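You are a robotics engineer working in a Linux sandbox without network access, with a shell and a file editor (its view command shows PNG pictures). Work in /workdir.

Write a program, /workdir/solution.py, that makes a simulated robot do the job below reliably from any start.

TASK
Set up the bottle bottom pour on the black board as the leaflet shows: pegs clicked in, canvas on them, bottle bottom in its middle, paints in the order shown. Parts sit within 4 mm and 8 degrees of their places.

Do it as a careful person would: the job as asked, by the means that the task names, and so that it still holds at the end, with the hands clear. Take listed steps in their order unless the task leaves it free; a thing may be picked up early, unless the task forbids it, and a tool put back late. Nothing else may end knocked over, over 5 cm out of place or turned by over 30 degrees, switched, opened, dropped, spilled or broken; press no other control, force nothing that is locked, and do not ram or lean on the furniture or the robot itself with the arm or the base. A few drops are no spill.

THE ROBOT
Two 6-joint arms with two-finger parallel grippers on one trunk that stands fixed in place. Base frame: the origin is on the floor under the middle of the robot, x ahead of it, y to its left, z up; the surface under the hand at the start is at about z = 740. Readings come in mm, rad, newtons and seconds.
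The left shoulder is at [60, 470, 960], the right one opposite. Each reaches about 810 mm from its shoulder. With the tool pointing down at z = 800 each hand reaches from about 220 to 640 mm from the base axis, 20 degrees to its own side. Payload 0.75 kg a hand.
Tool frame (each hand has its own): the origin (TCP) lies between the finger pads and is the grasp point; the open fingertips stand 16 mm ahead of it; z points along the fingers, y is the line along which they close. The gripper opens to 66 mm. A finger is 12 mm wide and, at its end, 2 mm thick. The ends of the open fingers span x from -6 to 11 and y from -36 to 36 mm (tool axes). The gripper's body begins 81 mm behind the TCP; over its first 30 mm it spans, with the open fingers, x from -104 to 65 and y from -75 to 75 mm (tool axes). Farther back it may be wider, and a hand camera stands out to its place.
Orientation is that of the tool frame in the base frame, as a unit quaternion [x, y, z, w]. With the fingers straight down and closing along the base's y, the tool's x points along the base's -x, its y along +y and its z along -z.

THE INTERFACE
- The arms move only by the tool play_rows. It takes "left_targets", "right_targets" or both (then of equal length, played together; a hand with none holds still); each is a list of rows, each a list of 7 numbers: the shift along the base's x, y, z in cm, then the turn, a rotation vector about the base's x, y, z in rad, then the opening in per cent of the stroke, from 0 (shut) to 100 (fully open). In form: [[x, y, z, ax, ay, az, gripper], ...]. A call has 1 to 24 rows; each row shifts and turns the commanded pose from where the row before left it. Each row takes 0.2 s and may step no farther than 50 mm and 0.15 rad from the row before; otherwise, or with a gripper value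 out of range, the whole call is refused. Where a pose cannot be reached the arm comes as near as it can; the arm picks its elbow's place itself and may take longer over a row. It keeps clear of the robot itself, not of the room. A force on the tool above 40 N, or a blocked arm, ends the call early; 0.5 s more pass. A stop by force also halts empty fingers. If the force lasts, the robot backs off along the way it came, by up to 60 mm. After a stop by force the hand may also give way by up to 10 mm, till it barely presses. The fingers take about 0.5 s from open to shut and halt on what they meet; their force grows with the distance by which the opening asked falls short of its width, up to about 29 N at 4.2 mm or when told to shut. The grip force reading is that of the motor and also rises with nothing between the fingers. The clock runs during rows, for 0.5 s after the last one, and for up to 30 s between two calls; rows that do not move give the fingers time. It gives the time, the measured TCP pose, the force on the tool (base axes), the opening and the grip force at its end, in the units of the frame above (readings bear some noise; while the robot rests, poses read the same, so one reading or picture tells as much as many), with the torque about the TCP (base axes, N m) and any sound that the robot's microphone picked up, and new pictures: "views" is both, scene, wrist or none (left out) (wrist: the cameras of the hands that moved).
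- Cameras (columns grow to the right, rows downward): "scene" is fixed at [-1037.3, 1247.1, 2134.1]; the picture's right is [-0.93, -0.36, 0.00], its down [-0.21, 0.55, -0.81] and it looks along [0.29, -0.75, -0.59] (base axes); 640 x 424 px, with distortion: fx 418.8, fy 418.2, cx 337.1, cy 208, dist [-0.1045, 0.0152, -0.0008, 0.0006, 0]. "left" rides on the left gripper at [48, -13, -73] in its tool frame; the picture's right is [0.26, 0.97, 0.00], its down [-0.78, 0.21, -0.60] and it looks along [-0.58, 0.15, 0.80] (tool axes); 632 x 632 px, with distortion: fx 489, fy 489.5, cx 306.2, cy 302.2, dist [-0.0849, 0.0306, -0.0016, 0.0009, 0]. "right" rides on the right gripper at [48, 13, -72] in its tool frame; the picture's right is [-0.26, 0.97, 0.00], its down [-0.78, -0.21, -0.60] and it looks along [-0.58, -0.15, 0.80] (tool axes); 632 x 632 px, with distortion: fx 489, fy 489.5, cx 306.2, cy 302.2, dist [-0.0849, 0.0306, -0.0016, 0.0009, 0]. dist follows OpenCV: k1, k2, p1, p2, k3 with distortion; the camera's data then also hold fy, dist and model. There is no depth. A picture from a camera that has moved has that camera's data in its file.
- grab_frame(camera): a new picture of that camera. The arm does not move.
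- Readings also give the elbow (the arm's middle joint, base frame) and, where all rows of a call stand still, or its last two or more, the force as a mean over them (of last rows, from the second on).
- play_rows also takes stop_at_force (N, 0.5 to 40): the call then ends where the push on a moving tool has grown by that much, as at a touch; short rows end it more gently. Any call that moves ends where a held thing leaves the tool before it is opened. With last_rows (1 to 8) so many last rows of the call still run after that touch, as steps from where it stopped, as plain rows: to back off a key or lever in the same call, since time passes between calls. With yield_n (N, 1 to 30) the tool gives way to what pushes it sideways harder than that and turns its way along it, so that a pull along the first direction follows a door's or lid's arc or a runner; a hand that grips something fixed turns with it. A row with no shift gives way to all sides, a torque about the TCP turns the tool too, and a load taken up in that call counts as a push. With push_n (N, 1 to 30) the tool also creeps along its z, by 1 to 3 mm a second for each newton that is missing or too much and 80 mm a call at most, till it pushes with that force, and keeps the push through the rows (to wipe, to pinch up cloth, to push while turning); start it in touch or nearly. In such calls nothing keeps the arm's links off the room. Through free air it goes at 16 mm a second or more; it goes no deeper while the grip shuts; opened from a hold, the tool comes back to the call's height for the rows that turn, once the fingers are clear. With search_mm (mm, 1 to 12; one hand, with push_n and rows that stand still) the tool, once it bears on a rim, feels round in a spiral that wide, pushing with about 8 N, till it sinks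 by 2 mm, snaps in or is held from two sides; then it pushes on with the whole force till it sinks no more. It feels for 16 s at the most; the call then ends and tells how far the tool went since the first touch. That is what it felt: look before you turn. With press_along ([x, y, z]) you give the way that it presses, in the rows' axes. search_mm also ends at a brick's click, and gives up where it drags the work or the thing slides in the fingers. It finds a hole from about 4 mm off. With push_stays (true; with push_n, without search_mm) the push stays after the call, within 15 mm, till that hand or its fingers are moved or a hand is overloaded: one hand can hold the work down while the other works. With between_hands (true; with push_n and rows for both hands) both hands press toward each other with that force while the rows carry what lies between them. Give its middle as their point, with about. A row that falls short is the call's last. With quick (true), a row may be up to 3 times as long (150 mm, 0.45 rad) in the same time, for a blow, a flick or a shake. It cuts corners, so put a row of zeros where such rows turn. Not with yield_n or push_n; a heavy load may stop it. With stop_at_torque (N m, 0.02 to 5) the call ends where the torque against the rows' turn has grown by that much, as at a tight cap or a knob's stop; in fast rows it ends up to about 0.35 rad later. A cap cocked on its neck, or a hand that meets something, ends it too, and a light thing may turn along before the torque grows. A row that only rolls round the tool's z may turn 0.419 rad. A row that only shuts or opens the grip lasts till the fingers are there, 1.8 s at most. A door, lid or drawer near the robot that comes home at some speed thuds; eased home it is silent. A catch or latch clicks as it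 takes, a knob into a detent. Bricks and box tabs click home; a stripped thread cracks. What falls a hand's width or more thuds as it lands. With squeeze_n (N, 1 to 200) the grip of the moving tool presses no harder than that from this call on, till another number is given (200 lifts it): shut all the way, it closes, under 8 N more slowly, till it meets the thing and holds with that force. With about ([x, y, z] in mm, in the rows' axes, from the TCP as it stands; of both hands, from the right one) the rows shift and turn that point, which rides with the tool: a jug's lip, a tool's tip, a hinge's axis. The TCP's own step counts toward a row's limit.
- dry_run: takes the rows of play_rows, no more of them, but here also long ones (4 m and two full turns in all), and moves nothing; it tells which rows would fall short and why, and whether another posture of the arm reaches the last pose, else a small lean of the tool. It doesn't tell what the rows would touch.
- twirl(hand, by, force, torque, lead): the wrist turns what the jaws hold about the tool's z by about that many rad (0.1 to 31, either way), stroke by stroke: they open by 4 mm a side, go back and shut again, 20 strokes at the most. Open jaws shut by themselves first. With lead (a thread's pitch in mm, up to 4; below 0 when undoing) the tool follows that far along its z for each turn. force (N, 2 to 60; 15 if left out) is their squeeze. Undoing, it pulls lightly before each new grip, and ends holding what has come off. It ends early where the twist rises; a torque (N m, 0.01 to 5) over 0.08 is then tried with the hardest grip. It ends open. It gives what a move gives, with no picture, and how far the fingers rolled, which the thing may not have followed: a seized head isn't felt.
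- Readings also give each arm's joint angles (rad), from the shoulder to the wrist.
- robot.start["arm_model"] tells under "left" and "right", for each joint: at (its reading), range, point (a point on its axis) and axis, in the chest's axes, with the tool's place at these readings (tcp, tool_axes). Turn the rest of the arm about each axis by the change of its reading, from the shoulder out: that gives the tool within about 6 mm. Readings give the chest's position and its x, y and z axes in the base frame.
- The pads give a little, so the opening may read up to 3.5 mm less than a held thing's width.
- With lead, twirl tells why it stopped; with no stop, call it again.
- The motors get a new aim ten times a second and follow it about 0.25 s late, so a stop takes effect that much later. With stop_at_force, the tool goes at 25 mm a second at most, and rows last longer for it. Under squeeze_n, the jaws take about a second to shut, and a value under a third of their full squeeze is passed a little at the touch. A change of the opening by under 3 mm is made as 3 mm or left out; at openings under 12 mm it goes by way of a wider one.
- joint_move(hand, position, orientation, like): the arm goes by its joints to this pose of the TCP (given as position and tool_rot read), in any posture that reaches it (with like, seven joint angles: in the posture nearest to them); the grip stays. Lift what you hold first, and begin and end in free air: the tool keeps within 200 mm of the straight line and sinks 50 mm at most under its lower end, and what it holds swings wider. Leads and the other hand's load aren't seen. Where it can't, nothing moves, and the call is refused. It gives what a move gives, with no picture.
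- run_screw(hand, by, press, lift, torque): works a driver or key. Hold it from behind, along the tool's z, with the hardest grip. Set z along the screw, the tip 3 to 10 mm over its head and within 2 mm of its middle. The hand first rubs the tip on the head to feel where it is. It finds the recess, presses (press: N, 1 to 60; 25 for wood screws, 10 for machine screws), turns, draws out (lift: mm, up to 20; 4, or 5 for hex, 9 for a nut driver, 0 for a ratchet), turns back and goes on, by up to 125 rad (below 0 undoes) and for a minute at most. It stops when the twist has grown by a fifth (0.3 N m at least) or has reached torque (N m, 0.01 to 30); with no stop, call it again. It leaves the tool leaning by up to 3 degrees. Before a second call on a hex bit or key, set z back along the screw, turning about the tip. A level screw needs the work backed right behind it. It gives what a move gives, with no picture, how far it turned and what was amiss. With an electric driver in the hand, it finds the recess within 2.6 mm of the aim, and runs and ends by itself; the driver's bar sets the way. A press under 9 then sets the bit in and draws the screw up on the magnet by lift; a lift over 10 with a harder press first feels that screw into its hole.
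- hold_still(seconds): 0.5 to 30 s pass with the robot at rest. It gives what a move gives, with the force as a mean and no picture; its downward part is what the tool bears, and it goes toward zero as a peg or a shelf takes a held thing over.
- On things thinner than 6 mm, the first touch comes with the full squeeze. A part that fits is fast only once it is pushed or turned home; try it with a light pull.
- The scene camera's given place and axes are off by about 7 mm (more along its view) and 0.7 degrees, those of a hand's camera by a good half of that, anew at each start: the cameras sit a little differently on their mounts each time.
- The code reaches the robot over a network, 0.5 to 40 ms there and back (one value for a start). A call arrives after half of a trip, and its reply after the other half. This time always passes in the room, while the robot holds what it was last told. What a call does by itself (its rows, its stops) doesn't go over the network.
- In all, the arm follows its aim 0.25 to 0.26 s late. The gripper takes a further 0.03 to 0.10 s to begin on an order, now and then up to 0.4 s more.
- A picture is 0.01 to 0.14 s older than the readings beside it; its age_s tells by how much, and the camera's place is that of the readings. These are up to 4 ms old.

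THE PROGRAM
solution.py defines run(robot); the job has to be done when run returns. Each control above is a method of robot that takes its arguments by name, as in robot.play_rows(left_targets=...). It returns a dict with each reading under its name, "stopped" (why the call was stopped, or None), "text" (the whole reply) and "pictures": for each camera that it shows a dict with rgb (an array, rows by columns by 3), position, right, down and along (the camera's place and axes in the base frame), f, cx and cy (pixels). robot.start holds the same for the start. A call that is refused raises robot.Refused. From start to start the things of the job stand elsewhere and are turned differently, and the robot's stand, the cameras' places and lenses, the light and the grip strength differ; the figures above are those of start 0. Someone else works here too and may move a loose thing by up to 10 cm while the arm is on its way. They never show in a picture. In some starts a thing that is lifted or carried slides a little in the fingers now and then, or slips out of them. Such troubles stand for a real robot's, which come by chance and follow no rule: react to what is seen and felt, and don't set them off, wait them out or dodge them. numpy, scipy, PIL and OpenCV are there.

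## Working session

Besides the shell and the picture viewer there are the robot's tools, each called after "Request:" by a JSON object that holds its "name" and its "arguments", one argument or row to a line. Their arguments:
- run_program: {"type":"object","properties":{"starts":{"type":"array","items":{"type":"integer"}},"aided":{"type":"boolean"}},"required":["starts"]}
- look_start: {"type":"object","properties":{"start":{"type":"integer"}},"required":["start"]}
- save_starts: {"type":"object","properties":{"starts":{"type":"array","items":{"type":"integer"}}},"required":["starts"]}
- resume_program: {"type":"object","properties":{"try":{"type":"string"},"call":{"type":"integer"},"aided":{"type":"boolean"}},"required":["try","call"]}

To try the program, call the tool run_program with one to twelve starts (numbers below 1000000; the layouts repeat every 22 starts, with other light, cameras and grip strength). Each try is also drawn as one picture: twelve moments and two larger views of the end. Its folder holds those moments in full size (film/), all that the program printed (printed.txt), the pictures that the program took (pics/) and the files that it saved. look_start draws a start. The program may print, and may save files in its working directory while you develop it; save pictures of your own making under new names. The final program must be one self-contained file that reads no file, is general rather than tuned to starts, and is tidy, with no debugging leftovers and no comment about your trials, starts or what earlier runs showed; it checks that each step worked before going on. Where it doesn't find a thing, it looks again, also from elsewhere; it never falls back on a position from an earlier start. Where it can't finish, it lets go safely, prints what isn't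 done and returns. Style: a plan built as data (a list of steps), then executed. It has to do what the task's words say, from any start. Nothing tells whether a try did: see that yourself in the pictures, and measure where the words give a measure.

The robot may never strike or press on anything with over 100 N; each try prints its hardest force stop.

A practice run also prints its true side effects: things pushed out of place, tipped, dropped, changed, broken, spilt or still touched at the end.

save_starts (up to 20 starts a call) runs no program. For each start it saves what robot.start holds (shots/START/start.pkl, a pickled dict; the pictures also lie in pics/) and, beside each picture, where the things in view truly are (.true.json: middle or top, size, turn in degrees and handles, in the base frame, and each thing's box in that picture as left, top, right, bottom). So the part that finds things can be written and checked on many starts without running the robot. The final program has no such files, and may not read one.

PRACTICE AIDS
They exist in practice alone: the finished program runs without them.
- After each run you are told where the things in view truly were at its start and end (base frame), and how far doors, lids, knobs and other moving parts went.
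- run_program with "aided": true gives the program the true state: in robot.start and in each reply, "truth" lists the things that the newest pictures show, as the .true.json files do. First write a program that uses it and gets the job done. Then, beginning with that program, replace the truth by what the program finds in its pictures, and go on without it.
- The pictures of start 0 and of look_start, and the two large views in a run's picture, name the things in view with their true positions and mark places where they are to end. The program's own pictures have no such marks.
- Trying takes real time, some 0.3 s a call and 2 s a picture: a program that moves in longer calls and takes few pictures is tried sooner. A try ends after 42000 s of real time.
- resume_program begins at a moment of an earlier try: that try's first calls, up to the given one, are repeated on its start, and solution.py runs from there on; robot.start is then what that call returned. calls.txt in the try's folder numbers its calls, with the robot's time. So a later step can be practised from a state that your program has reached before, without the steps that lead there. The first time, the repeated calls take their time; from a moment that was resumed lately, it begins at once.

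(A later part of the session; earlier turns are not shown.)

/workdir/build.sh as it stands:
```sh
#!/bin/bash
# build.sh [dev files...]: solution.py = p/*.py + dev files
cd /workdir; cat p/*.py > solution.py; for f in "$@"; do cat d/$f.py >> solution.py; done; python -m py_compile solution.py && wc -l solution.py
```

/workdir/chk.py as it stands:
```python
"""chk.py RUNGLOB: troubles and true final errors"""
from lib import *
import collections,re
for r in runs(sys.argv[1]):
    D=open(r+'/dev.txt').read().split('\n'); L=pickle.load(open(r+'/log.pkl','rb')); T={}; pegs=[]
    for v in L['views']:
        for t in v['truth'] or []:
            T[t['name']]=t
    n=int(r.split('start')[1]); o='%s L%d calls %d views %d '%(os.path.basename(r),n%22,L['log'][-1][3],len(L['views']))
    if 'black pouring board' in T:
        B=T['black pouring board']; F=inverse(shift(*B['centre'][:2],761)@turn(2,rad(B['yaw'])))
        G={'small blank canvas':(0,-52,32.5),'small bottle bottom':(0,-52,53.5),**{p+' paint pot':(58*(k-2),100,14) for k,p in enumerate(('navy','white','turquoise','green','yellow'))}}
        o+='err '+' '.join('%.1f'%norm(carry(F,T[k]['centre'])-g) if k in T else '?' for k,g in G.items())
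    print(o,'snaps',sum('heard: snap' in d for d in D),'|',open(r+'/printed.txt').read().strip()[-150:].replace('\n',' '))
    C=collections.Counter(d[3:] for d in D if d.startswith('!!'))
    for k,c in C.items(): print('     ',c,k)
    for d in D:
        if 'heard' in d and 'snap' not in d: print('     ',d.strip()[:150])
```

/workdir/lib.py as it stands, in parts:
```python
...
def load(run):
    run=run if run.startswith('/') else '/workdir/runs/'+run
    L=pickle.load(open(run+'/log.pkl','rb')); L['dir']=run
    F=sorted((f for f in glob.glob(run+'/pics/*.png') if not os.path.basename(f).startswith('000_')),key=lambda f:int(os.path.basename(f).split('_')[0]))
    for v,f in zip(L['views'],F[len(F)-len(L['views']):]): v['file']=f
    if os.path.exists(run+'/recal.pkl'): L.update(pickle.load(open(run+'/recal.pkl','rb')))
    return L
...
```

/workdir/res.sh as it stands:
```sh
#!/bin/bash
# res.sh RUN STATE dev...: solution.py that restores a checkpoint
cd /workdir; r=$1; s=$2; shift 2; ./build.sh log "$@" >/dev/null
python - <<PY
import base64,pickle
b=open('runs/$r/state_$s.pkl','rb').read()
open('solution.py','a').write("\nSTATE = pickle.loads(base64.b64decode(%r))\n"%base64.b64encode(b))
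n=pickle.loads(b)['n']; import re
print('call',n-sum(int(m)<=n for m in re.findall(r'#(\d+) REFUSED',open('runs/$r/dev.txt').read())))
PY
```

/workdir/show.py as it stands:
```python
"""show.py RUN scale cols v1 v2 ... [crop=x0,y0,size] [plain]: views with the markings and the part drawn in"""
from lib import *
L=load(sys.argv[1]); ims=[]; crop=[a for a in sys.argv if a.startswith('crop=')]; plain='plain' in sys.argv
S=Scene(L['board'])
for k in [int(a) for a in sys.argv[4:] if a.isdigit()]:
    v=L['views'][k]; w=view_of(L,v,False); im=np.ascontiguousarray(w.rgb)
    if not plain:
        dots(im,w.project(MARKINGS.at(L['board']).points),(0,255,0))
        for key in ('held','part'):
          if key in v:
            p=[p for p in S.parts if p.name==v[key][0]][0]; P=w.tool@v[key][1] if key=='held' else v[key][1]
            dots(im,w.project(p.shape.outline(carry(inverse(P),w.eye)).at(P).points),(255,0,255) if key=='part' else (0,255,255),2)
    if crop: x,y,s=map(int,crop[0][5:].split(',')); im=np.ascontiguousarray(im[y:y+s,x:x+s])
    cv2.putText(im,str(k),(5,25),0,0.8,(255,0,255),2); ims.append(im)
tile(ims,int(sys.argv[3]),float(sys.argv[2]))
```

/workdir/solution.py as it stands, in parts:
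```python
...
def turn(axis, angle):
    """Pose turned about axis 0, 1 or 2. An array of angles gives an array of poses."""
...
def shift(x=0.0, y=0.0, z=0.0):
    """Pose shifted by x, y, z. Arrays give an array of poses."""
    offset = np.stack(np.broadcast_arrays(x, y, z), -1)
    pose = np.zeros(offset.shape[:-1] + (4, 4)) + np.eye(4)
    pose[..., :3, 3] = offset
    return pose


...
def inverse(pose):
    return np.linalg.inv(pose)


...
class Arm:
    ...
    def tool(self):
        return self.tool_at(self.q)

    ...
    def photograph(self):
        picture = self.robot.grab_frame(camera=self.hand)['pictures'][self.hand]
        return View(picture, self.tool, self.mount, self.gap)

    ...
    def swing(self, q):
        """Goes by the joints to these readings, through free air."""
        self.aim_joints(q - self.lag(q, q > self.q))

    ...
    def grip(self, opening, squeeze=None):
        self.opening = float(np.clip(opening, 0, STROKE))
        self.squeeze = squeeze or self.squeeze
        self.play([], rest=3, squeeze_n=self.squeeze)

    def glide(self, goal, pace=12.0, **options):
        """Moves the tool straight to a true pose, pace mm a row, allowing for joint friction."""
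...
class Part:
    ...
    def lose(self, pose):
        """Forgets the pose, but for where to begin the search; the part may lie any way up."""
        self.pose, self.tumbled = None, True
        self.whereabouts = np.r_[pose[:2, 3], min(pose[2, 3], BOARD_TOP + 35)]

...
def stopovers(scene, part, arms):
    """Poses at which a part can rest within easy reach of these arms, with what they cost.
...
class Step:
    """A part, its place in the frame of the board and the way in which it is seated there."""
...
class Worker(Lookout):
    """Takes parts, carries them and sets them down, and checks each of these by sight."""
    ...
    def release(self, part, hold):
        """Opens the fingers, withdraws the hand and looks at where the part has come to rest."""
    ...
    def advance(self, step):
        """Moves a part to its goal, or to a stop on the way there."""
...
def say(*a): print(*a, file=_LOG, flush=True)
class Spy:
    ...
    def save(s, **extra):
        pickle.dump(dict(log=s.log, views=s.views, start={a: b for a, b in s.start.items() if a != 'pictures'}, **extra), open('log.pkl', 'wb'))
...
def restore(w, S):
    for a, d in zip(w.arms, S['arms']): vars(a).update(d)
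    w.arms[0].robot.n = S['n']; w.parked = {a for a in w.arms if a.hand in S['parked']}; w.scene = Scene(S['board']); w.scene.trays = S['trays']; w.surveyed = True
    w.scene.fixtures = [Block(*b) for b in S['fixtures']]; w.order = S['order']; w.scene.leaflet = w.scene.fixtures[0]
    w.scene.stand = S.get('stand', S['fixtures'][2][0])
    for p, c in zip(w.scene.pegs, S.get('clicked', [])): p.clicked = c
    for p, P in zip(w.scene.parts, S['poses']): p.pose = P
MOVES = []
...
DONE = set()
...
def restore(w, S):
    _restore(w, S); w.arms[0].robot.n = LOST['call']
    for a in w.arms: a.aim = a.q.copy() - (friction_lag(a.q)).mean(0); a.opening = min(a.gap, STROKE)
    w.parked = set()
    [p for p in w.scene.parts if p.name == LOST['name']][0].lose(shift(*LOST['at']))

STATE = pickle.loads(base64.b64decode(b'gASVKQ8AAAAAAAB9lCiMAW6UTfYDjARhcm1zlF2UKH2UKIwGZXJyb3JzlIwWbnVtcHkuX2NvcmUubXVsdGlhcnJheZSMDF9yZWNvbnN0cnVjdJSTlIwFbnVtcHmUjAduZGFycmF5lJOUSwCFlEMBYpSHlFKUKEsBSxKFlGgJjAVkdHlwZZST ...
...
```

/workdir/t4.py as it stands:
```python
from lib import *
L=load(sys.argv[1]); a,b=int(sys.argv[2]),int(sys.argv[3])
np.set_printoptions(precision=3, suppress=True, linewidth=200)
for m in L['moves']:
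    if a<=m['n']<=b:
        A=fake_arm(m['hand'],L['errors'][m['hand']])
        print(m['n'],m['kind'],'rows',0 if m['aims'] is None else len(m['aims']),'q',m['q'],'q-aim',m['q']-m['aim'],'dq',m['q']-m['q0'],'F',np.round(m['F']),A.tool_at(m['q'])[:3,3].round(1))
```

```bash
cd /workdir && python t4.py 043_start102 1044 1048 | cut -c1-200; cat > d/e3.py <<'E'

def run(robot):
    robot = Spy(robot); w = Worker(robot); restore(w, STATE); a = w.arms[1]; a.aim = np.array(AIM); a.opening = 0; a.squeeze = 12
    def look(t):
        v = a.photograph(); say(t, a.tool[:3, 3], a.gap, [(x['centre'], x.get('tilt')) for x in v.truth if 'yellow' in x['name']])
    look('held'); a.grip(55); look('open'); T = a.tool
    a.glide(shift(z=45) @ T, 6); look('up')
    a.swing(np.array([0.537,0.717,1.423,1.157,0.723,-0.52])); look('swing1')
    a.swing(np.array([0.61,0.591,1.373,0.544,0.754,1.175])); look('swing2')
    robot.save(moves=MOVES, errors={a.hand: a.errors for a in w.arms}, board=w.scene.board)
E
./res.sh 043_start102 green_paint trace full e3; python - <<'E'
from lib import *
L=load('043_start102')
for m in L['moves']:
    if 1045<=m['n']<=1050: print(m['n'],[l[1].get('right_targets',[[0]])[-1][-1] for l in L['log'] if l[3]==m['n']])
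m=[m for m in L['moves'] if m['n']==1047][0]
open('solution.py','a').write('\nAIM = %r\n'%m['aim'].tolist())
E
```

```text
1045 play rows 3 q [ 0.46   0.92   1.458  1.854  0.711 -2.304] q-aim [-0.001  0.004  0.012 -0.01  -0.004  0.01 ] dq [ 0.     0.016 -0.007  0.006  0.001 -0.009] F [-11.  -6.   6.] [558.7 -84.7 791.8]
1046 play rows 3 q [ 0.46   0.937  1.452  1.878  0.71  -2.337] q-aim [-0.001  0.005  0.014  0.003 -0.008 -0.006] dq [-0.     0.017 -0.006  0.025 -0.001 -0.033] F [-8. -4.  6.] [560.3 -85.1 785.5]
1047 play rows 3 q [ 0.46   0.95   1.438  1.868  0.711 -2.327] q-aim [-0.001  0.001  0.009 -0.007 -0.011  0.004] dq [ 0.001  0.013 -0.014 -0.01   0.001  0.01 ] F [-8. -4.  8.] [560.5 -83.9 781.4]
1048 play rows 0 q [ 0.461  0.95   1.438  1.866  0.711 -2.328] q-aim [-0.     0.001  0.009 -0.009 -0.012  0.003] dq [ 0.    -0.    -0.    -0.002 -0.001 -0.001] F [-1. -1.  1.] [560.4 -83.8 781.3]
call 1014
1045 [0.0]
1046 [0.0]
1047 [0.0]
1048 [83.33333333333333]
1049 [83.33333333333333]
1050 [83.33333333333333]
```

Request:
{"name": "resume_program", "arguments": {
  "try": "043_start102",
  "call": 1047,
  "aided": true
}}

```text
start 102: the program ran to its end; ended at 1286 s after 9 calls; force stops 0; side effects: none; picture: runs/045_start102/film.png
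truly, at the start (base frame, mm): black pouring board middle [460.0, 33.0, 750.0], turned -91.0 degrees; small blank canvas middle [488.0, 357.0, 787.0], turned -91.0 degrees; small bottle bottom middle [429.0, -290.0, 762.0], turned 105.0 degrees; navy paint pot middle [582.0, -281.0, 775.0], turned 23.0 degrees; white paint pot middle [448.0, -414.0, 760.0], turned -25.0 degrees; turquoise paint pot middle [490.0, -177.0, 775.0], turned -49.0 degrees; green paint pot middle [340.0, -211.0, 775.0], turned 124.0 degrees; yellow paint pot middle [580.0, -398.0, 761.0], turned 24.0 degrees; red peg middle [546.0, 236.0, 751.0], turned -122.0 degrees; red peg middle [378.0, 274.0, 759.0], turned 29.0 degrees; red peg middle [362.0, 483.0, 749.0], turned 67.0 degrees; red peg middle [608.0, 286.0, 749.0], turned -77.0 degrees; paint pot board middle [448.0, -250.0, 744.0], turned -90.0 degrees; canvas board middle [438.0, 358.0, 759.0], turned -91.0 degrees; pouring leaflet middle [750.0, 178.0, 873.0], turned -94.0 degrees
truly, at the end (base frame, mm): black pouring board middle [460.0, 33.0, 750.0], turned -91.0 degrees; small blank canvas middle [408.0, 34.0, 794.0], turned -91.0 degrees; small bottle bottom middle [407.0, 35.0, 815.0], turned -19.0 degrees; navy paint pot middle [562.0, 148.0, 775.0], turned 127.0 degrees; white paint pot middle [561.0, 90.0, 775.0], turned 22.0 degrees; turquoise paint pot middle [560.0, 32.0, 775.0], turned 70.0 degrees; green paint pot middle [561.0, -26.0, 775.0], turned -80.0 degrees; yellow paint pot middle [558.0, -84.0, 775.0], turned 175.0 degrees; red peg middle [469.0, -29.0, 768.0], turned 104.0 degrees; red peg middle [471.0, 95.0, 768.0], turned 117.0 degrees; red peg middle [347.0, 96.0, 768.0], turned 96.0 degrees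; paint pot board middle [448.0, -250.0, 744.0], turned -90.0 degrees; canvas board middle [438.0, 358.0, 759.0], turned -91.0 degrees; pouring leaflet middle [750.0, 178.0, 873.0], turned -94.0 degrees
```

```bash
cd /workdir; cut -c1-160 runs/045_start102/dev.txt | head -50; python show.py 045_start102 0.6 5 0 1 2 3 4 plain
```

```text
held [560.7 -84.  781.2] 39.3 [([558.0, -84.0, 775.0], 1)]
open [560.8 -84.  781.3] 55.5 [([558.0, -84.0, 775.0], 0)]
up [560.2 -84.2 825.4] 55.5 [([558.0, -84.0, 775.0], 0)]
swing1 [511.8 -61.  860.4] 55.5 [([558.0, -84.0, 775.0], 0)]
swing2 [502.4 -74.  899.4] 55.5 [([558.0, -84.0, 775.0], 0)]
```

View /workdir/v/a.png

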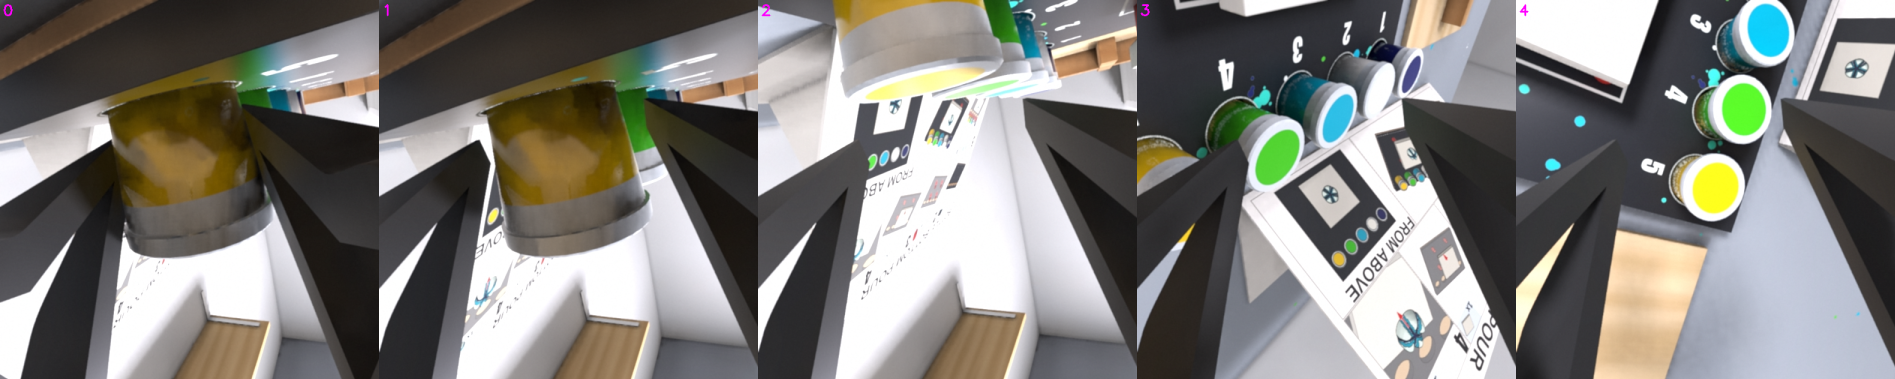

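```bash
cd /workdir
cat > d/stress.py <<'E'

_S = int(os.getcwd().split('start')[-1]); _ONCE = set()
def once(k):
    if _S not in STRESS or k in _ONCE: return False
    _ONCE.add(k); say('STRESS', k); return True
_bring = Worker.bring
def bring(w, part, goal, pose):
    if part is w.scene.canvas and once('askew'): w.setbacks, pose = 3, None
    return _bring(w, part, goal, pose)
Worker.bring = bring
_work_on = Worker.work_on
def work_on(w, step):
    if step.part.name == 'white paint' and once('upside'):
        pose, _ = next(stopovers(w.scene, step.part, w.arms[1:]))
        _work_on(w, Step(step.part, inverse(w.scene.board) @ pose @ turn(0, math.pi), Worker.set_aside, 40))
        step.part.lose(step.part.pose); DONE.discard('white paint'); say('STRESS upside done')
    if step.part is w.scene.canvas and 'yellow paint' in DONE and once('relay'): w.advance(step)
    _work_on(w, step)
Worker.work_on = work_on
_review = Worker.review
def review(w, plan):
    _review(w, plan)
    if once('again'): w.board_state = 'lost'
Worker.review = review
E
./build.sh log trace full stress; echo "STRESS = (110, 111, 112, 126)" >> solution.py
```

```text
2414 solution.py
```

Request:
{"name": "run_program", "arguments": {
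  "starts": [110,111,112,126,113,114,115,116,127,124],
  "aided": true
}}

```text
start 110: the program ran to its end; ended at 1762 s after 1525 calls; force stops 0; side effects: none; picture: runs/046_start110/film.png
truly, at the start (base frame, mm): black pouring board middle [436.0, -47.0, 750.0], turned -91.0 degrees; small blank canvas middle [495.0, 250.0, 787.0], turned -91.0 degrees; small bottle bottom middle [338.0, -253.0, 762.0], turned -73.0 degrees; navy paint pot middle [395.0, -517.0, 760.0], turned 4.0 degrees; white paint pot middle [486.0, -294.0, 775.0], turned -133.0 degrees; turquoise paint pot middle [583.0, -441.0, 775.0], turned 34.0 degrees; green paint pot middle [348.0, -350.0, 775.0], turned -91.0 degrees; yellow paint pot middle [499.0, -393.0, 775.0], turned 24.0 degrees; red peg middle [307.0, 348.0, 758.0], turned -31.0 degrees; red peg middle [256.0, 207.0, 749.0], turned 95.0 degrees; red peg middle [384.0, 318.0, 758.0], turned -78.0 degrees; red peg middle [522.0, 125.0, 749.0], turned -108.0 degrees; paint pot board middle [448.0, -350.0, 744.0], turned -90.0 degrees; canvas board middle [445.0, 252.0, 759.0], turned -91.0 degrees
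truly, at the end (base frame, mm): black pouring board middle [436.0, -47.0, 750.0], turned -91.0 degrees; small blank canvas middle [385.0, -47.0, 794.0], turned -91.0 degrees; navy paint pot middle [538.0, 67.0, 775.0], turned 136.0 degrees; white paint pot middle [538.0, 10.0, 775.0], turned 158.0 degrees; turquoise paint pot middle [536.0, -48.0, 775.0], turned 1.0 degrees; yellow paint pot middle [534.0, -164.0, 775.0], turned 57.0 degrees; red peg middle [323.0, 17.0, 769.0], turned 35.0 degrees; red peg middle [447.0, 15.0, 768.0], turned 96.0 degrees; paint pot board middle [448.0, -350.0, 744.0], turned -90.0 degrees; canvas board middle [445.0, 252.0, 759.0], turned -91.0 degrees
Giving up: the peg 1 cannot be set in place.
The pour is set up.

start 111: the program ran to its end; ended at 2212 s after 1522 calls; force stops 0; side effects: none; picture: runs/046_start111/film.png
truly, at the start (base frame, mm): black pouring board middle [540.0, 10.0, 750.0], turned -88.0 degrees; small blank canvas middle [610.0, 299.0, 787.0], turned -92.0 degrees; small bottle bottom middle [414.0, -303.0, 759.0], turned 0.0 degrees; navy paint pot middle [585.0, -251.0, 775.0], turned -138.0 degrees; white paint pot middle [489.0, -281.0, 775.0], turned 163.0 degrees; turquoise paint pot middle [713.0, -391.0, 775.0], turned -143.0 degrees; green paint pot middle [698.0, -331.0, 775.0], turned 4.0 degrees; yellow paint pot middle [489.0, -362.0, 775.0], turned -89.0 degrees; red peg middle [516.0, 434.0, 749.0], turned -41.0 degrees; red peg middle [493.0, 279.0, 758.0], turned 105.0 degrees; red peg middle [386.0, 304.0, 749.0], turned 173.0 degrees; red peg middle [494.0, 217.0, 758.0], turned -27.0 degrees; paint pot board middle [573.0, -345.0, 744.0], turned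 -92.0 degrees; canvas board middle [560.0, 301.0, 759.0], turned -92.0 degrees
truly, at the end (base frame, mm): black pouring board middle [540.0, 10.0, 750.0], turned -88.0 degrees; small blank canvas middle [489.0, 8.0, 794.0], turned -88.0 degrees; small bottle bottom middle [489.0, 8.0, 815.0], turned -160.0 degrees; navy paint pot middle [634.0, 130.0, 775.0], turned -84.0 degrees; white paint pot middle [604.0, -192.0, 760.0], turned -67.0 degrees; turquoise paint pot middle [713.0, -391.0, 775.0], turned -143.0 degrees; green paint pot middle [698.0, -331.0, 775.0], turned 4.0 degrees; yellow paint pot middle [489.0, -362.0, 775.0], turned -89.0 degrees; red peg middle [423.0, 67.0, 768.0], turned 160.0 degrees; red peg middle [547.0, 73.0, 768.0], turned 123.0 degrees; paint pot board middle [573.0, -345.0, 744.0], turned -92.0 degrees; canvas board middle [560.0, 301.0, 759.0], turned -92.0 degrees
Giving up: the white paint cannot be set in place.
Not in place: white paint, turquoise paint, green paint, yellow paint.

start 112: the program ran to its end; ended at 1820 s after 1565 calls; force stops 0; side effects: none; picture: runs/046_start112/film.png
truly, at the start (base frame, mm): black pouring board middle [462.0, -64.0, 750.0], turned -88.0 degrees; small blank canvas middle [485.0, 267.0, 787.0], turned -85.0 degrees; small bottle bottom middle [303.0, -292.0, 762.0], turned -152.0 degrees; navy paint pot middle [339.0, -426.0, 775.0], turned 176.0 degrees; white paint pot middle [448.0, -300.0, 775.0], turned -90.0 degrees; turquoise paint pot middle [382.0, -260.0, 775.0], turned 4.0 degrees; green paint pot middle [521.0, -270.0, 775.0], turned -18.0 degrees; yellow paint pot middle [654.0, -455.0, 760.0], turned -68.0 degrees; red peg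 middle [527.0, 138.0, 749.0], turned -95.0 degrees; red peg middle [442.0, 367.0, 759.0], turned -58.0 degrees; red peg middle [354.0, 260.0, 759.0], turned 5.0 degrees; canvas board middle [435.0, 262.0, 759.0], turned -85.0 degrees; paint pot board middle [448.0, -350.0, 744.0], turned -90.0 degrees; pouring leaflet middle [784.0, -27.0, 873.0], turned -98.0 degrees
truly, at the end (base frame, mm): black pouring board middle [462.0, -64.0, 750.0], turned -88.0 degrees; small blank canvas middle [411.0, -66.0, 794.0], turned -89.0 degrees; small bottle bottom middle [412.0, -65.0, 815.0], turned -160.0 degrees; navy paint pot middle [559.0, 55.0, 775.0], turned 70.0 degrees; white paint pot middle [560.0, -4.0, 775.0], turned -132.0 degrees; turquoise paint pot middle [562.0, -61.0, 775.0], turned -122.0 degrees; green paint pot middle [564.0, -120.0, 775.0], turned -122.0 degrees; yellow paint pot middle [566.0, -178.0, 775.0], turned 81.0 degrees; red peg middle [470.0, -2.0, 767.0], turned 27.0 degrees; paint pot board middle [448.0, -350.0, 744.0], turned -90.0 degrees; canvas board middle [436.0, 262.0, 759.0], turned -85.0 degrees
Giving up: the peg 1 cannot be set in place.
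The pour is set up.

start 126: the program ran to its end; ended at 1739 s after 1470 calls; force stops 0; side effects: none; picture: runs/046_start126/film.png
truly, at the start (base frame, mm): black pouring board middle [456.0, -99.0, 750.0], turned 83.0 degrees; small blank canvas middle [486.0, 249.0, 787.0], turned -90.0 degrees; small bottle bottom middle [347.0, -369.0, 762.0], turned 179.0 degrees; navy paint pot middle [450.0, -311.0, 775.0], turned -31.0 degrees; white paint pot middle [437.0, -440.0, 775.0], turned -63.0 degrees; turquoise paint pot middle [595.0, -512.0, 775.0], turned 85.0 degrees; green paint pot middle [570.0, -326.0, 775.0], turned 175.0 degrees; yellow paint pot middle [386.0, -565.0, 760.0], turned 177.0 degrees; red peg middle [370.0, 256.0, 759.0], turned 54.0 degrees; red peg middle [380.0, 206.0, 758.0], turned 102.0 degrees; red peg middle [332.0, 148.0, 758.0], turned 51.0 degrees; red peg middle [482.0, 147.0, 759.0], turned 17.0 degrees; paint pot board middle [454.0, -402.0, 744.0], turned -94.0 degrees; canvas board middle [436.0, 249.0, 759.0], turned -90.0 degrees; pouring leaflet middle [743.0, -55.0, 873.0], turned -89.0 degrees
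truly, at the end (base frame, mm): black pouring board middle [456.0, -99.0, 750.0], turned 83.0 degrees; small blank canvas middle [509.0, -105.0, 794.0], turned 173.0 degrees; small bottle bottom middle [508.0, -105.0, 815.0], turned 11.0 degrees; navy paint pot middle [344.0, -202.0, 775.0], turned -6.0 degrees; white paint pot middle [352.0, -145.0, 775.0], turned 164.0 degrees; turquoise paint pot middle [357.0, -87.0, 775.0], turned 140.0 degrees; green paint pot middle [364.0, -30.0, 775.0], turned -115.0 degrees; yellow paint pot middle [370.0, 28.0, 775.0], turned 8.0 degrees; red peg middle [439.0, -159.0, 767.0], turned 60.0 degrees; red peg middle [453.0, -36.0, 768.0], turned 108.0 degrees; paint pot board middle [454.0, -402.0, 744.0], turned -94.0 degrees; canvas board middle [436.0, 249.0, 759.0], turned -90.0 degrees
Giving up: the peg 1 cannot be set in place.
The pour is set up.

start 113: the program ran to its end; ended at 1116 s after 934 calls; force stops 0; side effects: none; picture: runs/046_start113/film.png
truly, at the start (base frame, mm): black pouring board middle [453.0, -63.0, 750.0], turned -88.0 degrees; small blank canvas middle [517.0, 247.0, 787.0], turned -89.0 degrees; small bottle bottom middle [347.0, -362.0, 762.0], turned 101.0 degrees; navy paint pot middle [631.0, -346.0, 761.0], turned -62.0 degrees; white paint pot middle [521.0, -423.0, 775.0], turned -165.0 degrees; turquoise paint pot middle [313.0, -462.0, 775.0], turned -22.0 degrees; green paint pot middle [532.0, -306.0, 775.0], turned -75.0 degrees; yellow paint pot middle [399.0, -444.0, 775.0], turned 33.0 degrees; red peg middle [334.0, 379.0, 749.0], turned 61.0 degrees; red peg middle [401.0, 280.0, 758.0], turned 153.0 degrees; red peg middle [331.0,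 101.0, 749.0], turned 56.0 degrees; red peg middle [379.0, 185.0, 758.0], turned 14.0 degrees; canvas board middle [467.0, 246.0, 759.0], turned -89.0 degrees; paint pot board middle [435.0, -380.0, 744.0], turned -85.0 degrees
truly, at the end (base frame, mm): black pouring board middle [453.0, -63.0, 750.0], turned -88.0 degrees; small blank canvas middle [403.0, -64.0, 794.0], turned -89.0 degrees; small bottle bottom middle [401.0, -64.0, 815.0], turned 127.0 degrees; navy paint pot middle [550.0, 56.0, 775.0], turned -118.0 degrees; white paint pot middle [551.0, -2.0, 775.0], turned 90.0 degrees; turquoise paint pot middle [553.0, -59.0, 775.0], turned -106.0 degrees; paint pot board middle [435.0, -380.0, 744.0], turned -85.0 degrees; canvas board middle [467.0, 246.0, 759.0], turned -89.0 degrees
The pour is set up.

start 114: the program ran to its end; ended at 1294 s after 1079 calls; force stops 0; side effects: none; picture: runs/046_start114/film.png
truly, at the start (base frame, mm): black pouring board middle [454.0, -14.0, 750.0], turned -93.0 degrees; small blank canvas middle [487.0, 336.0, 787.0], turned -94.0 degrees; small bottle bottom middle [329.0, -284.0, 762.0], turned 135.0 degrees; navy paint pot middle [652.0, -422.0, 761.0], turned 111.0 degrees; white paint pot middle [478.0, -306.0, 775.0], turned 60.0 degrees; turquoise paint pot middle [261.0, -397.0, 760.0], turned -96.0 degrees; green paint pot middle [653.0, -325.0, 760.0], turned -115.0 degrees; yellow paint pot middle [456.0, -399.0, 775.0], turned -89.0 degrees; red peg middle [424.0, 236.0, 758.0], turned 50.0 degrees; red peg middle [363.0, 239.0, 758.0], turned 116.0 degrees; red peg middle [291.0, 255.0, 758.0], turned 89.0 degrees; red peg middle [375.0, 290.0, 758.0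], turned 13.0 degrees; paint pot board middle [456.0, -349.0, 744.0], turned -89.0 degrees
truly, at the end (base frame, mm): black pouring board middle [454.0, -14.0, 750.0], turned -93.0 degrees; small blank canvas middle [402.0, -11.0, 794.0], turned -93.0 degrees; small bottle bottom middle [402.0, -12.0, 815.0], turned -21.0 degrees; navy paint pot middle [560.0, 97.0, 775.0], turned 126.0 degrees; white paint pot middle [557.0, 39.0, 775.0], turned -16.0 degrees; turquoise paint pot middle [552.0, -20.0, 775.0], turned -135.0 degrees; green paint pot middle [551.0, -77.0, 775.0], turned -82.0 degrees; yellow paint pot middle [548.0, -134.0, 775.0], turned 149.0 degrees; canvas board middle [438.0, 339.0, 759.0], turned -94.0 degrees; paint pot board middle [456.0, -349.0, 744.0], turned -89.0 degrees
The pour is set up.

start 115: the program ran to its end; ended at 1098 s after 913 calls; force stops 0; side effects: none; picture: runs/046_start115/film.png
truly, at the start (base frame, mm): black pouring board middle [456.0, -67.0, 750.0], turned 2.0 degrees; small blank canvas middle [490.0, 245.0, 787.0], turned -90.0 degrees; small bottle bottom middle [332.0, -324.0, 762.0], turned -171.0 degrees; navy paint pot middle [493.0, -369.0, 775.0], turned -157.0 degrees; white paint pot middle [586.0, -456.0, 775.0], turned 172.0 degrees; turquoise paint pot middle [375.0, -435.0, 775.0], turned -9.0 degrees; green paint pot middle [586.0, -273.0, 775.0], turned -70.0 degrees; yellow paint pot middle [455.0, -447.0, 775.0], turned 25.0 degrees; red peg middle [369.0, 235.0, 759.0], turned -165.0 degrees; red peg middle [377.0, 159.0, 758.0], turned 21.0 degrees; red peg middle [416.0, 373.0, 749.0], turned 106.0 degrees; red peg middle [343.0, 344.0, 758.0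], turned 27.0 degrees; paint pot board middle [448.0, -350.0, 744.0], turned -90.0 degrees; canvas board middle [440.0, 245.0, 759.0], turned -90.0 degrees
truly, at the end (base frame, mm): black pouring board middle [456.0, -68.0, 750.0], turned 2.0 degrees; small blank canvas middle [458.0, -119.0, 794.0], turned -88.0 degrees; small bottle bottom middle [459.0, -119.0, 815.0], turned -142.0 degrees; navy paint pot middle [335.0, 28.0, 775.0], turned -112.0 degrees; white paint pot middle [395.0, 31.0, 775.0], turned -155.0 degrees; turquoise paint pot middle [453.0, 33.0, 775.0], turned -142.0 degrees; green paint pot middle [511.0, 34.0, 775.0], turned -145.0 degrees; yellow paint pot middle [568.0, 37.0, 775.0], turned -166.0 degrees; red peg middle [399.0, -184.0, 768.0], turned 149.0 degrees; red peg middle [523.0, -179.0, 768.0], turned -106.0 degrees; paint pot board middle [448.0, -350.0, 744.0], turned -90.0 degrees; canvas board middle [440.0, 246.0, 759.0], turned -90.0 degrees
The pour is set up.

start 116: the program ran to its end; ended at 1213 s after 1021 calls; force stops 0; side effects: none; picture: runs/046_start116/film.png
truly, at the start (base frame, mm): black pouring board middle [503.0, 40.0, 750.0], turned -85.0 degrees; small blank canvas middle [548.0, 350.0, 787.0], turned -90.0 degrees; navy paint pot middle [643.0, -407.0, 761.0], turned -10.0 degrees; white paint pot middle [628.0, -273.0, 775.0], turned 121.0 degrees; turquoise paint pot middle [375.0, -281.0, 775.0], turned -70.0 degrees; green paint pot middle [496.0, -289.0, 775.0], turned 61.0 degrees; yellow paint pot middle [457.0, -414.0, 761.0], turned -143.0 degrees; red peg middle [375.0, 447.0, 758.0], turned -60.0 degrees; red peg middle [515.0, 471.0, 751.0],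 turned 14.0 degrees; red peg middle [418.0, 419.0, 759.0], turned 29.0 degrees; red peg middle [445.0, 231.0, 755.0], turned -130.0 degrees; canvas board middle [498.0, 350.0, 759.0], turned -90.0 degrees; paint pot board middle [498.0, -250.0, 744.0], turned -90.0 degrees
truly, at the end (base frame, mm): black pouring board middle [503.0, 40.0, 750.0], turned -85.0 degrees; small blank canvas middle [451.0, 36.0, 794.0], turned -85.0 degrees; small bottle bottom middle [450.0, 36.0, 815.0], turned -13.0 degrees; navy paint pot middle [591.0, 164.0, 775.0], turned -152.0 degrees; white paint pot middle [598.0, 105.0, 775.0], turned 129.0 degrees; turquoise paint pot middle [602.0, 49.0, 775.0], turned -60.0 degrees; green paint pot middle [607.0, -8.0, 775.0], turned -168.0 degrees; yellow paint pot middle [612.0, -66.0, 775.0], turned 46.0 degrees; red peg middle [507.0, 102.0, 768.0], turned 59.0 degrees; canvas board middle [498.0, 350.0, 759.0], turned -90.0 degrees; paint pot board middle [498.0, -250.0, 744.0], turned -90.0 degrees
The pour is set up.

start 127: the program ran to its end; ended at 1133 s after 959 calls; force stops 0; side effects: none; picture: runs/046_start127/film.png
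truly, at the start (base frame, mm): black pouring board middle [462.0, -91.0, 750.0], turned -93.0 degrees; small blank canvas middle [498.0, 200.0, 787.0], turned -90.0 degrees; small bottle bottom middle [380.0, -311.0, 762.0], turned -75.0 degrees; navy paint pot middle [596.0, -518.0, 775.0], turned 145.0 degrees; white paint pot middle [454.0, -363.0, 775.0], turned -89.0 degrees; turquoise paint pot middle [321.0, -489.0, 775.0], turned 127.0 degrees; green paint pot middle [528.0, -382.0, 775.0], turned -133.0 degrees; yellow paint pot middle [468.0, -565.0, 761.0], turned -179.0 degrees; red peg middle [433.0, 318.0, 751.0], turned 140.0 degrees; red peg middle [299.0, 320.0, 749.0], turned -75.0 degrees; red peg middle [629.0, 113.0, 749.0], turned 51.0 degrees; red peg middle [391.0, 130.0, 758.0], turned 91.0 degrees; paint pot board middle [455.0, -413.0, 744.0], turned -89.0 degrees; canvas board middle [448.0, 200.0, 759.0], turned -90.0 degrees
truly, at the end (base frame, mm): black pouring board middle [462.0, -91.0, 750.0], turned -93.0 degrees; small blank canvas middle [410.0, -87.0, 794.0], turned -93.0 degrees; small bottle bottom middle [410.0, -85.0, 815.0], turned -94.0 degrees; navy paint pot middle [568.0, 20.0, 775.0], turned 123.0 degrees; white paint pot middle [565.0, -40.0, 775.0], turned 164.0 degrees; turquoise paint pot middle [562.0, -98.0, 775.0], turned 43.0 degrees; green paint pot middle [558.0, -154.0, 775.0], turned -101.0 degrees; yellow paint pot middle [555.0, -214.0, 775.0], turned -44.0 degrees; red peg middle [344.0, -146.0, 767.0], turned 136.0 degrees; red peg middle [468.0, -154.0, 768.0], turned 98.0 degrees; paint pot board middle [455.0, -413.0, 744.0], turned -89.0 degrees; canvas board middle [448.0, 200.0, 759.0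], turned -90.0 degrees
The pour is set up.

start 124: the program ran to its end; ended at 1122 s after 946 calls; force stops 0; side effects: none; picture: runs/046_start124/film.png
truly, at the start (base frame, mm): black pouring board middle [460.0, 33.0, 750.0], turned -91.0 degrees; small blank canvas middle [488.0, 357.0, 787.0], turned -91.0 degrees; small bottle bottom middle [429.0, -290.0, 762.0], turned 105.0 degrees; navy paint pot middle [582.0, -281.0, 775.0], turned 23.0 degrees; white paint pot middle [448.0, -414.0, 760.0], turned -25.0 degrees; turquoise paint pot middle [490.0, -177.0, 775.0], turned -49.0 degrees; green paint pot middle [340.0, -211.0, 775.0], turned 124.0 degrees; yellow paint pot middle [580.0, -398.0, 761.0], turned 24.0 degrees; red peg middle [546.0, 236.0, 751.0], turned -122.0 degrees; red peg middle [378.0, 274.0, 759.0], turned 29.0 degrees; red peg middle [608.0, 286.0, 749.0], turned -77.0 degrees; paint pot board middle [448.0, -250.0, 744.0], turned -90.0 degrees; canvas board middle [438.0, 358.0, 759.0], turned -91.0 degrees; pouring leaflet middle [750.0, 178.0, 873.0], turned -94.0 degrees
truly, at the end (base frame, mm): black pouring board middle [460.0, 33.0, 750.0], turned -91.0 degrees; small blank canvas middle [409.0, 33.0, 794.0], turned -90.0 degrees; small bottle bottom middle [408.0, 35.0, 815.0], turned -19.0 degrees; navy paint pot middle [561.0, 148.0, 775.0], turned 130.0 degrees; white paint pot middle [560.0, 89.0, 775.0], turned 23.0 degrees; turquoise paint pot middle [561.0, 32.0, 775.0], turned -110.0 degrees; green paint pot middle [559.0, -26.0, 775.0], turned -89.0 degrees; yellow paint pot middle [559.0, -85.0, 775.0], turned 175.0 degrees; canvas board middle [438.0, 358.0, 759.0],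 turned -91.0 degrees; paint pot board middle [448.0, -250.0, 744.0], turned -90.0 degrees
The pour is set up.
```

```bash
cd /workdir; python chk.py '046_*' 2>&1 | cut -c1-220 | head -70; for s in 110 111 112 126; do echo == $s; grep -nE 'STRESS|plan (canvas|white|bottle)|^!!|miss' runs/046_start$s/dev.txt | sed -n '/STRESS/,$p' | cut -c1-130 | head -40; done
```

```text
046_start110 L0 calls 1525 views 265 err 1.4 1.6 0.2 1.3 0.7 0.3 0.7 snaps 4 | Giving up: the peg 1 cannot be set in place. The pour is set up.
      1 the peg 2 is not where it was thought to be
      1 the peg 3 is not where it was thought to be
      1 the white paint is not where it was thought to be
      1 the yellow paint is not where it was thought to be
      16 the black board is not to be seen
046_start111 L1 calls 1522 views 288 err 1.1 1.1 2.0 266.1 411.0 292.0 302.3 snaps 4 | Giving up: the white paint cannot be set in place. Not in place: white paint, turquoise paint, green paint, yellow paint.
      1 the white paint is not where it was thought to be
046_start112 L2 calls 1565 views 276 err 1.1 2.2 1.2 1.5 0.5 1.5 1.6 snaps 4 | Giving up: the peg 1 cannot be set in place. The pour is set up.
      1 the peg 1 is not where it was thought to be
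      1 something is in the way of the left hand
      1 the peg 3 is not where it was thought to be
      1 the right arm did not arrive
      1 the navy paint has slipped from the fingers
      1 the white paint is not where it was thought to be
      16 the black board is not to be seen
046_start113 L3 calls 934 views 165 err 2.2 1.0 1.2 0.5 0.5 1.1 0.6 snaps 4 | The pour is set up.
046_start114 L4 calls 1079 views 197 err 0.6 0.9 0.4 0.3 2.0 0.2 1.1 snaps 4 | The pour is set up.
      1 the navy paint is not where it was thought to be
      1 the white paint is not where it was thought to be
      1 the turquoise paint has slid in the fingers
046_start115 L5 calls 913 views 164 err 1.1 1.6 1.6 1.2 1.2 0.5 1.1 snaps 4 | The pour is set up.
046_start116 L6 calls 1021 views 182 err 0.8 1.4 1.5 1.6 0.7 1.3 1.1 snaps 4 | The pour is set up.
046_start124 L14 calls 946 views 173 err 1.4 1.2 1.3 1.0 1.3 0.7 1.1 snaps 4 | The pour is set up.
046_start126 L16 calls 1470 views 255 err 1.5 0.7 1.4 2.4 0.3 0.8 0.9 snaps 4 | Giving up: the peg 1 cannot be set in place. The pour is set up.
      16 the black board is not to be seen
046_start127 L17 calls 959 views 168 err 1.4 3.3 0.4 1.7 1.8 0.8 2.1 snaps 4 | The pour is set up.
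      1 the peg 4 is not where it was thought to be
== 110
101:STRESS askew
103: plan canvas held -> left g17 tilt 66 cost 2.4 GOAL
110: plan canvas left g17 tilt 64 cost 2.1 -> left g17 tilt 66 cost 2.0 GOAL
123:miss [1.3 0. ]
125: plan bottle bottom right g57 tilt 0 cost 0.1 -> right g57 tilt 0 cost 1.4 GOAL
134:miss [1.2 0. ]
146:miss [1. 0.]
148:STRESS upside
149: plan white paint right g42 tilt 58 cost 0.4 -> right g42 tilt 25 cost 0.2 [ 460. -288.  770.]
158:!! the white paint is not where it was thought to be
160: plan white paint right g42 tilt 47 cost 0.7 -> right g42 tilt 50 cost 0.4 GOAL
169:miss [1.3 0. ]
171:STRESS upside done
173: plan white paint right g42 tilt 51 cost 0.4 -> right g42 tilt 47 cost 0.6 [ 460. -288.  770.]
182: plan white paint right g42 tilt 32 cost 0.4 -> right g42 tilt 50 cost 1.4 GOAL
192:miss [1.6 0. ]
203:miss [1.2 0. ]
214:miss [0.9 0. ]
218:!! the yellow paint is not where it was thought to be
230:miss [1.4 0. ]
239:STRESS again
240:!! the black board is not to be seen
241:!! the black board is not to be seen
242:!! the black board is not to be seen
243:!! the black board is not to be seen
244:!! the black board is not to be seen
245:!! the black board is not to be seen
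246:!! the black board is not to be seen
247:!! the black board is not to be seen
248:!! the black board is not to be seen
249:!! the black board is not to be seen
250:!! the black board is not to be seen
251:!! the black board is not to be seen
252:!! the black board is not to be seen
253:!! the black board is not to be seen
254:!! the black board is not to be seen
255:!! the black board is not to be seen
== 111
83:STRESS askew
85: plan canvas held -> left g17 tilt 64 cost 2.5 GOAL
93: plan canvas right g17 tilt 66 cost 2.0 -> right g17 tilt 66 cost 2.0 GOAL
106:miss [1.3 0. ]
108: plan bottle bottom right g57 tilt 15 cost 0.1 -> right g57 tilt 30 cost 1.8 GOAL
117:miss [0.8 0. ]
138:miss [1.3 0. ]
140:STRESS upside
141: plan white paint right g42 tilt 64 cost 0.5 -> right g42 tilt 18 cost 0.2 [ 532. -264.  769.]
150:!! the white paint is not where it was thought to be
152: plan white paint right g42 tilt 37 cost 0.4 -> right g42 tilt 60 cost 0.5 GOAL
161:miss [1.6 0. ]
163:STRESS upside done
165: plan white paint right g42 tilt 61 cost 0.5 -> right g42 tilt 37 cost 0.3 [ 568. -108.  782.]
174: plan white paint right g42 tilt 22 cost 0.3 -> right g42 tilt 22 cost 0.2 [ 520. -108.  782.]
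183: plan white paint right g42 tilt 22 cost 0.2 -> right g42 tilt 22 cost 0.2 [ 604. -192.  761.]
192: plan white paint right g42 tilt 23 cost 0.2 -> right g42 tilt 22 cost 0.2 [ 604. -192.  761.]
201: plan white paint right g42 tilt 23 cost 0.2 -> right g42 tilt 22 cost 0.2 [ 604. -192.  761.]
210: plan white paint right g42 tilt 23 cost 0.2 -> right g42 tilt 22 cost 0.2 [ 604. -192.  761.]
219: plan white paint right g42 tilt 23 cost 0.2 -> right g42 tilt 22 cost 0.2 [ 604. -192.  761.]
228: plan white paint right g42 tilt 23 cost 0.2 -> right g42 tilt 22 cost 0.2 [ 604. -192.  761.]
237: plan white paint right g42 tilt 23 cost 0.2 -> right g42 tilt 22 cost 0.2 [ 604. -192.  761.]
246: plan white paint right g42 tilt 23 cost 0.2 -> right g42 tilt 22 cost 0.2 [ 604. -192.  761.]
255: plan white paint right g42 tilt 23 cost 0.2 -> right g42 tilt 22 cost 0.2 [ 604. -192.  761.]
264: plan white paint right g42 tilt 23 cost 0.2 -> right g42 tilt 22 cost 0.2 [ 604. -192.  761.]
273: plan white paint right g42 tilt 23 cost 0.2 -> right g42 tilt 22 cost 0.2 [ 604. -192.  761.]
282: plan white paint right g42 tilt 23 cost 0.2 -> right g42 tilt 22 cost 0.2 [ 604. -192.  761.]
291: plan white paint right g42 tilt 22 cost 0.2 -> right g42 tilt 22 cost 0.2 [ 604. -192.  761.]
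300: plan white paint right g42 tilt 23 cost 0.2 -> right g42 tilt 22 cost 0.2 [ 604. -192.  761.]
== 112
117:STRESS askew
119: plan canvas held -> left g17 tilt 66 cost 2.4 GOAL
124: plan canvas left g17 tilt 66 cost 2.0 -> left g17 tilt 66 cost 2.0 GOAL
138:miss [1.1 0. ]
140: plan bottle bottom right g57 tilt 1 cost 0.2 -> right g57 tilt 0 cost 1.2 GOAL
149:miss [1.8 0. ]
158:!! the right arm did not arrive
159:!! the navy paint has slipped from the fingers
170:miss [0.6 0. ]
172:STRESS upside
173: plan white paint right g42 tilt 58 cost 0.5 -> right g42 tilt 25 cost 0.2 [ 472. -336.  769.]
182: plan white paint right g42 tilt 47 cost 0.5 -> right g42 tilt 50 cost 0.4 GOAL
191:miss [1.1 0. ]
193:STRESS upside done
195: plan white paint right g42 tilt 61 cost 0.5 -> right g42 tilt 37 cost 0.6 [ 472. -336.  769.]
204:!! the white paint is not where it was thought to be
206: plan white paint right g42 tilt 50 cost 0.7 -> right g42 tilt 34 cost 0.9 GOAL
216:miss [0.6 0. ]
227:miss [0.7 0. ]
238:miss [1.1 0. ]
258:miss [1.1 0. ]
267:STRESS again
268:!! the black board is not to be seen
269:!! the black board is not to be seen
270:!! the black board is not to be seen
271:!! the black board is not to be seen
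272:!! the black board is not to be seen
273:!! the black board is not to be seen
274:!! the black board is not to be seen
275:!! the black board is not to be seen
276:!! the black board is not to be seen
277:!! the black board is not to be seen
278:!! the black board is not to be seen
279:!! the black board is not to be seen
280:!! the black board is not to be seen
281:!! the black board is not to be seen
282:!! the black board is not to be seen
283:!! the black board is not to be seen
== 126
113:STRESS askew
115: plan canvas held -> left g17 tilt 70 cost 4.3 GOAL
120: plan canvas right g17 tilt 66 cost 2.1 -> right g17 tilt 62 cost 2.4 GOAL
131:miss [1.1 0. ]
133: plan bottle bottom right g57 tilt 10 cost 0.1 -> right g57 tilt 10 cost 1.3 GOAL
142:miss [0.4 0. ]
153:miss [0.9 0. ]
155:STRESS upside
156: plan white paint right g42 tilt 51 cost 0.4 -> right g42 tilt 33 cost 0.3 [ 484. -384.  770.]
165: plan white paint right g42 tilt 37 cost 0.4 -> right g42 tilt 60 cost 0.5 GOAL
176:miss [0.6 0. ]
178:STRESS upside done
180: plan white paint right g42 tilt 61 cost 0.5 -> right g42 tilt 37 cost 0.4 [ 484. -384.  770.]
189: plan white paint right g42 tilt 32 cost 0.3 -> right g42 tilt 50 cost 0.4 GOAL
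199:miss [1.2 0. ]
210:miss [1.7 0. ]
221:miss [0.9 0. ]
232:miss [1.2 0. ]
241:STRESS again
242:!! the black board is not to be seen
243:!! the black board is not to be seen
244:!! the black board is not to be seen
245:!! the black board is not to be seen
246:!! the black board is not to be seen
247:!! the black board is not to be seen
248:!! the black board is not to be seen
249:!! the black board is not to be seen
250:!! the black board is not to be seen
251:!! the black board is not to be seen
252:!! the black board is not to be seen
253:!! the black board is not to be seen
254:!! the black board is not to be seen
255:!! the black board is not to be seen
256:!! the black board is not to be seen
257:!! the black board is not to be seen
```

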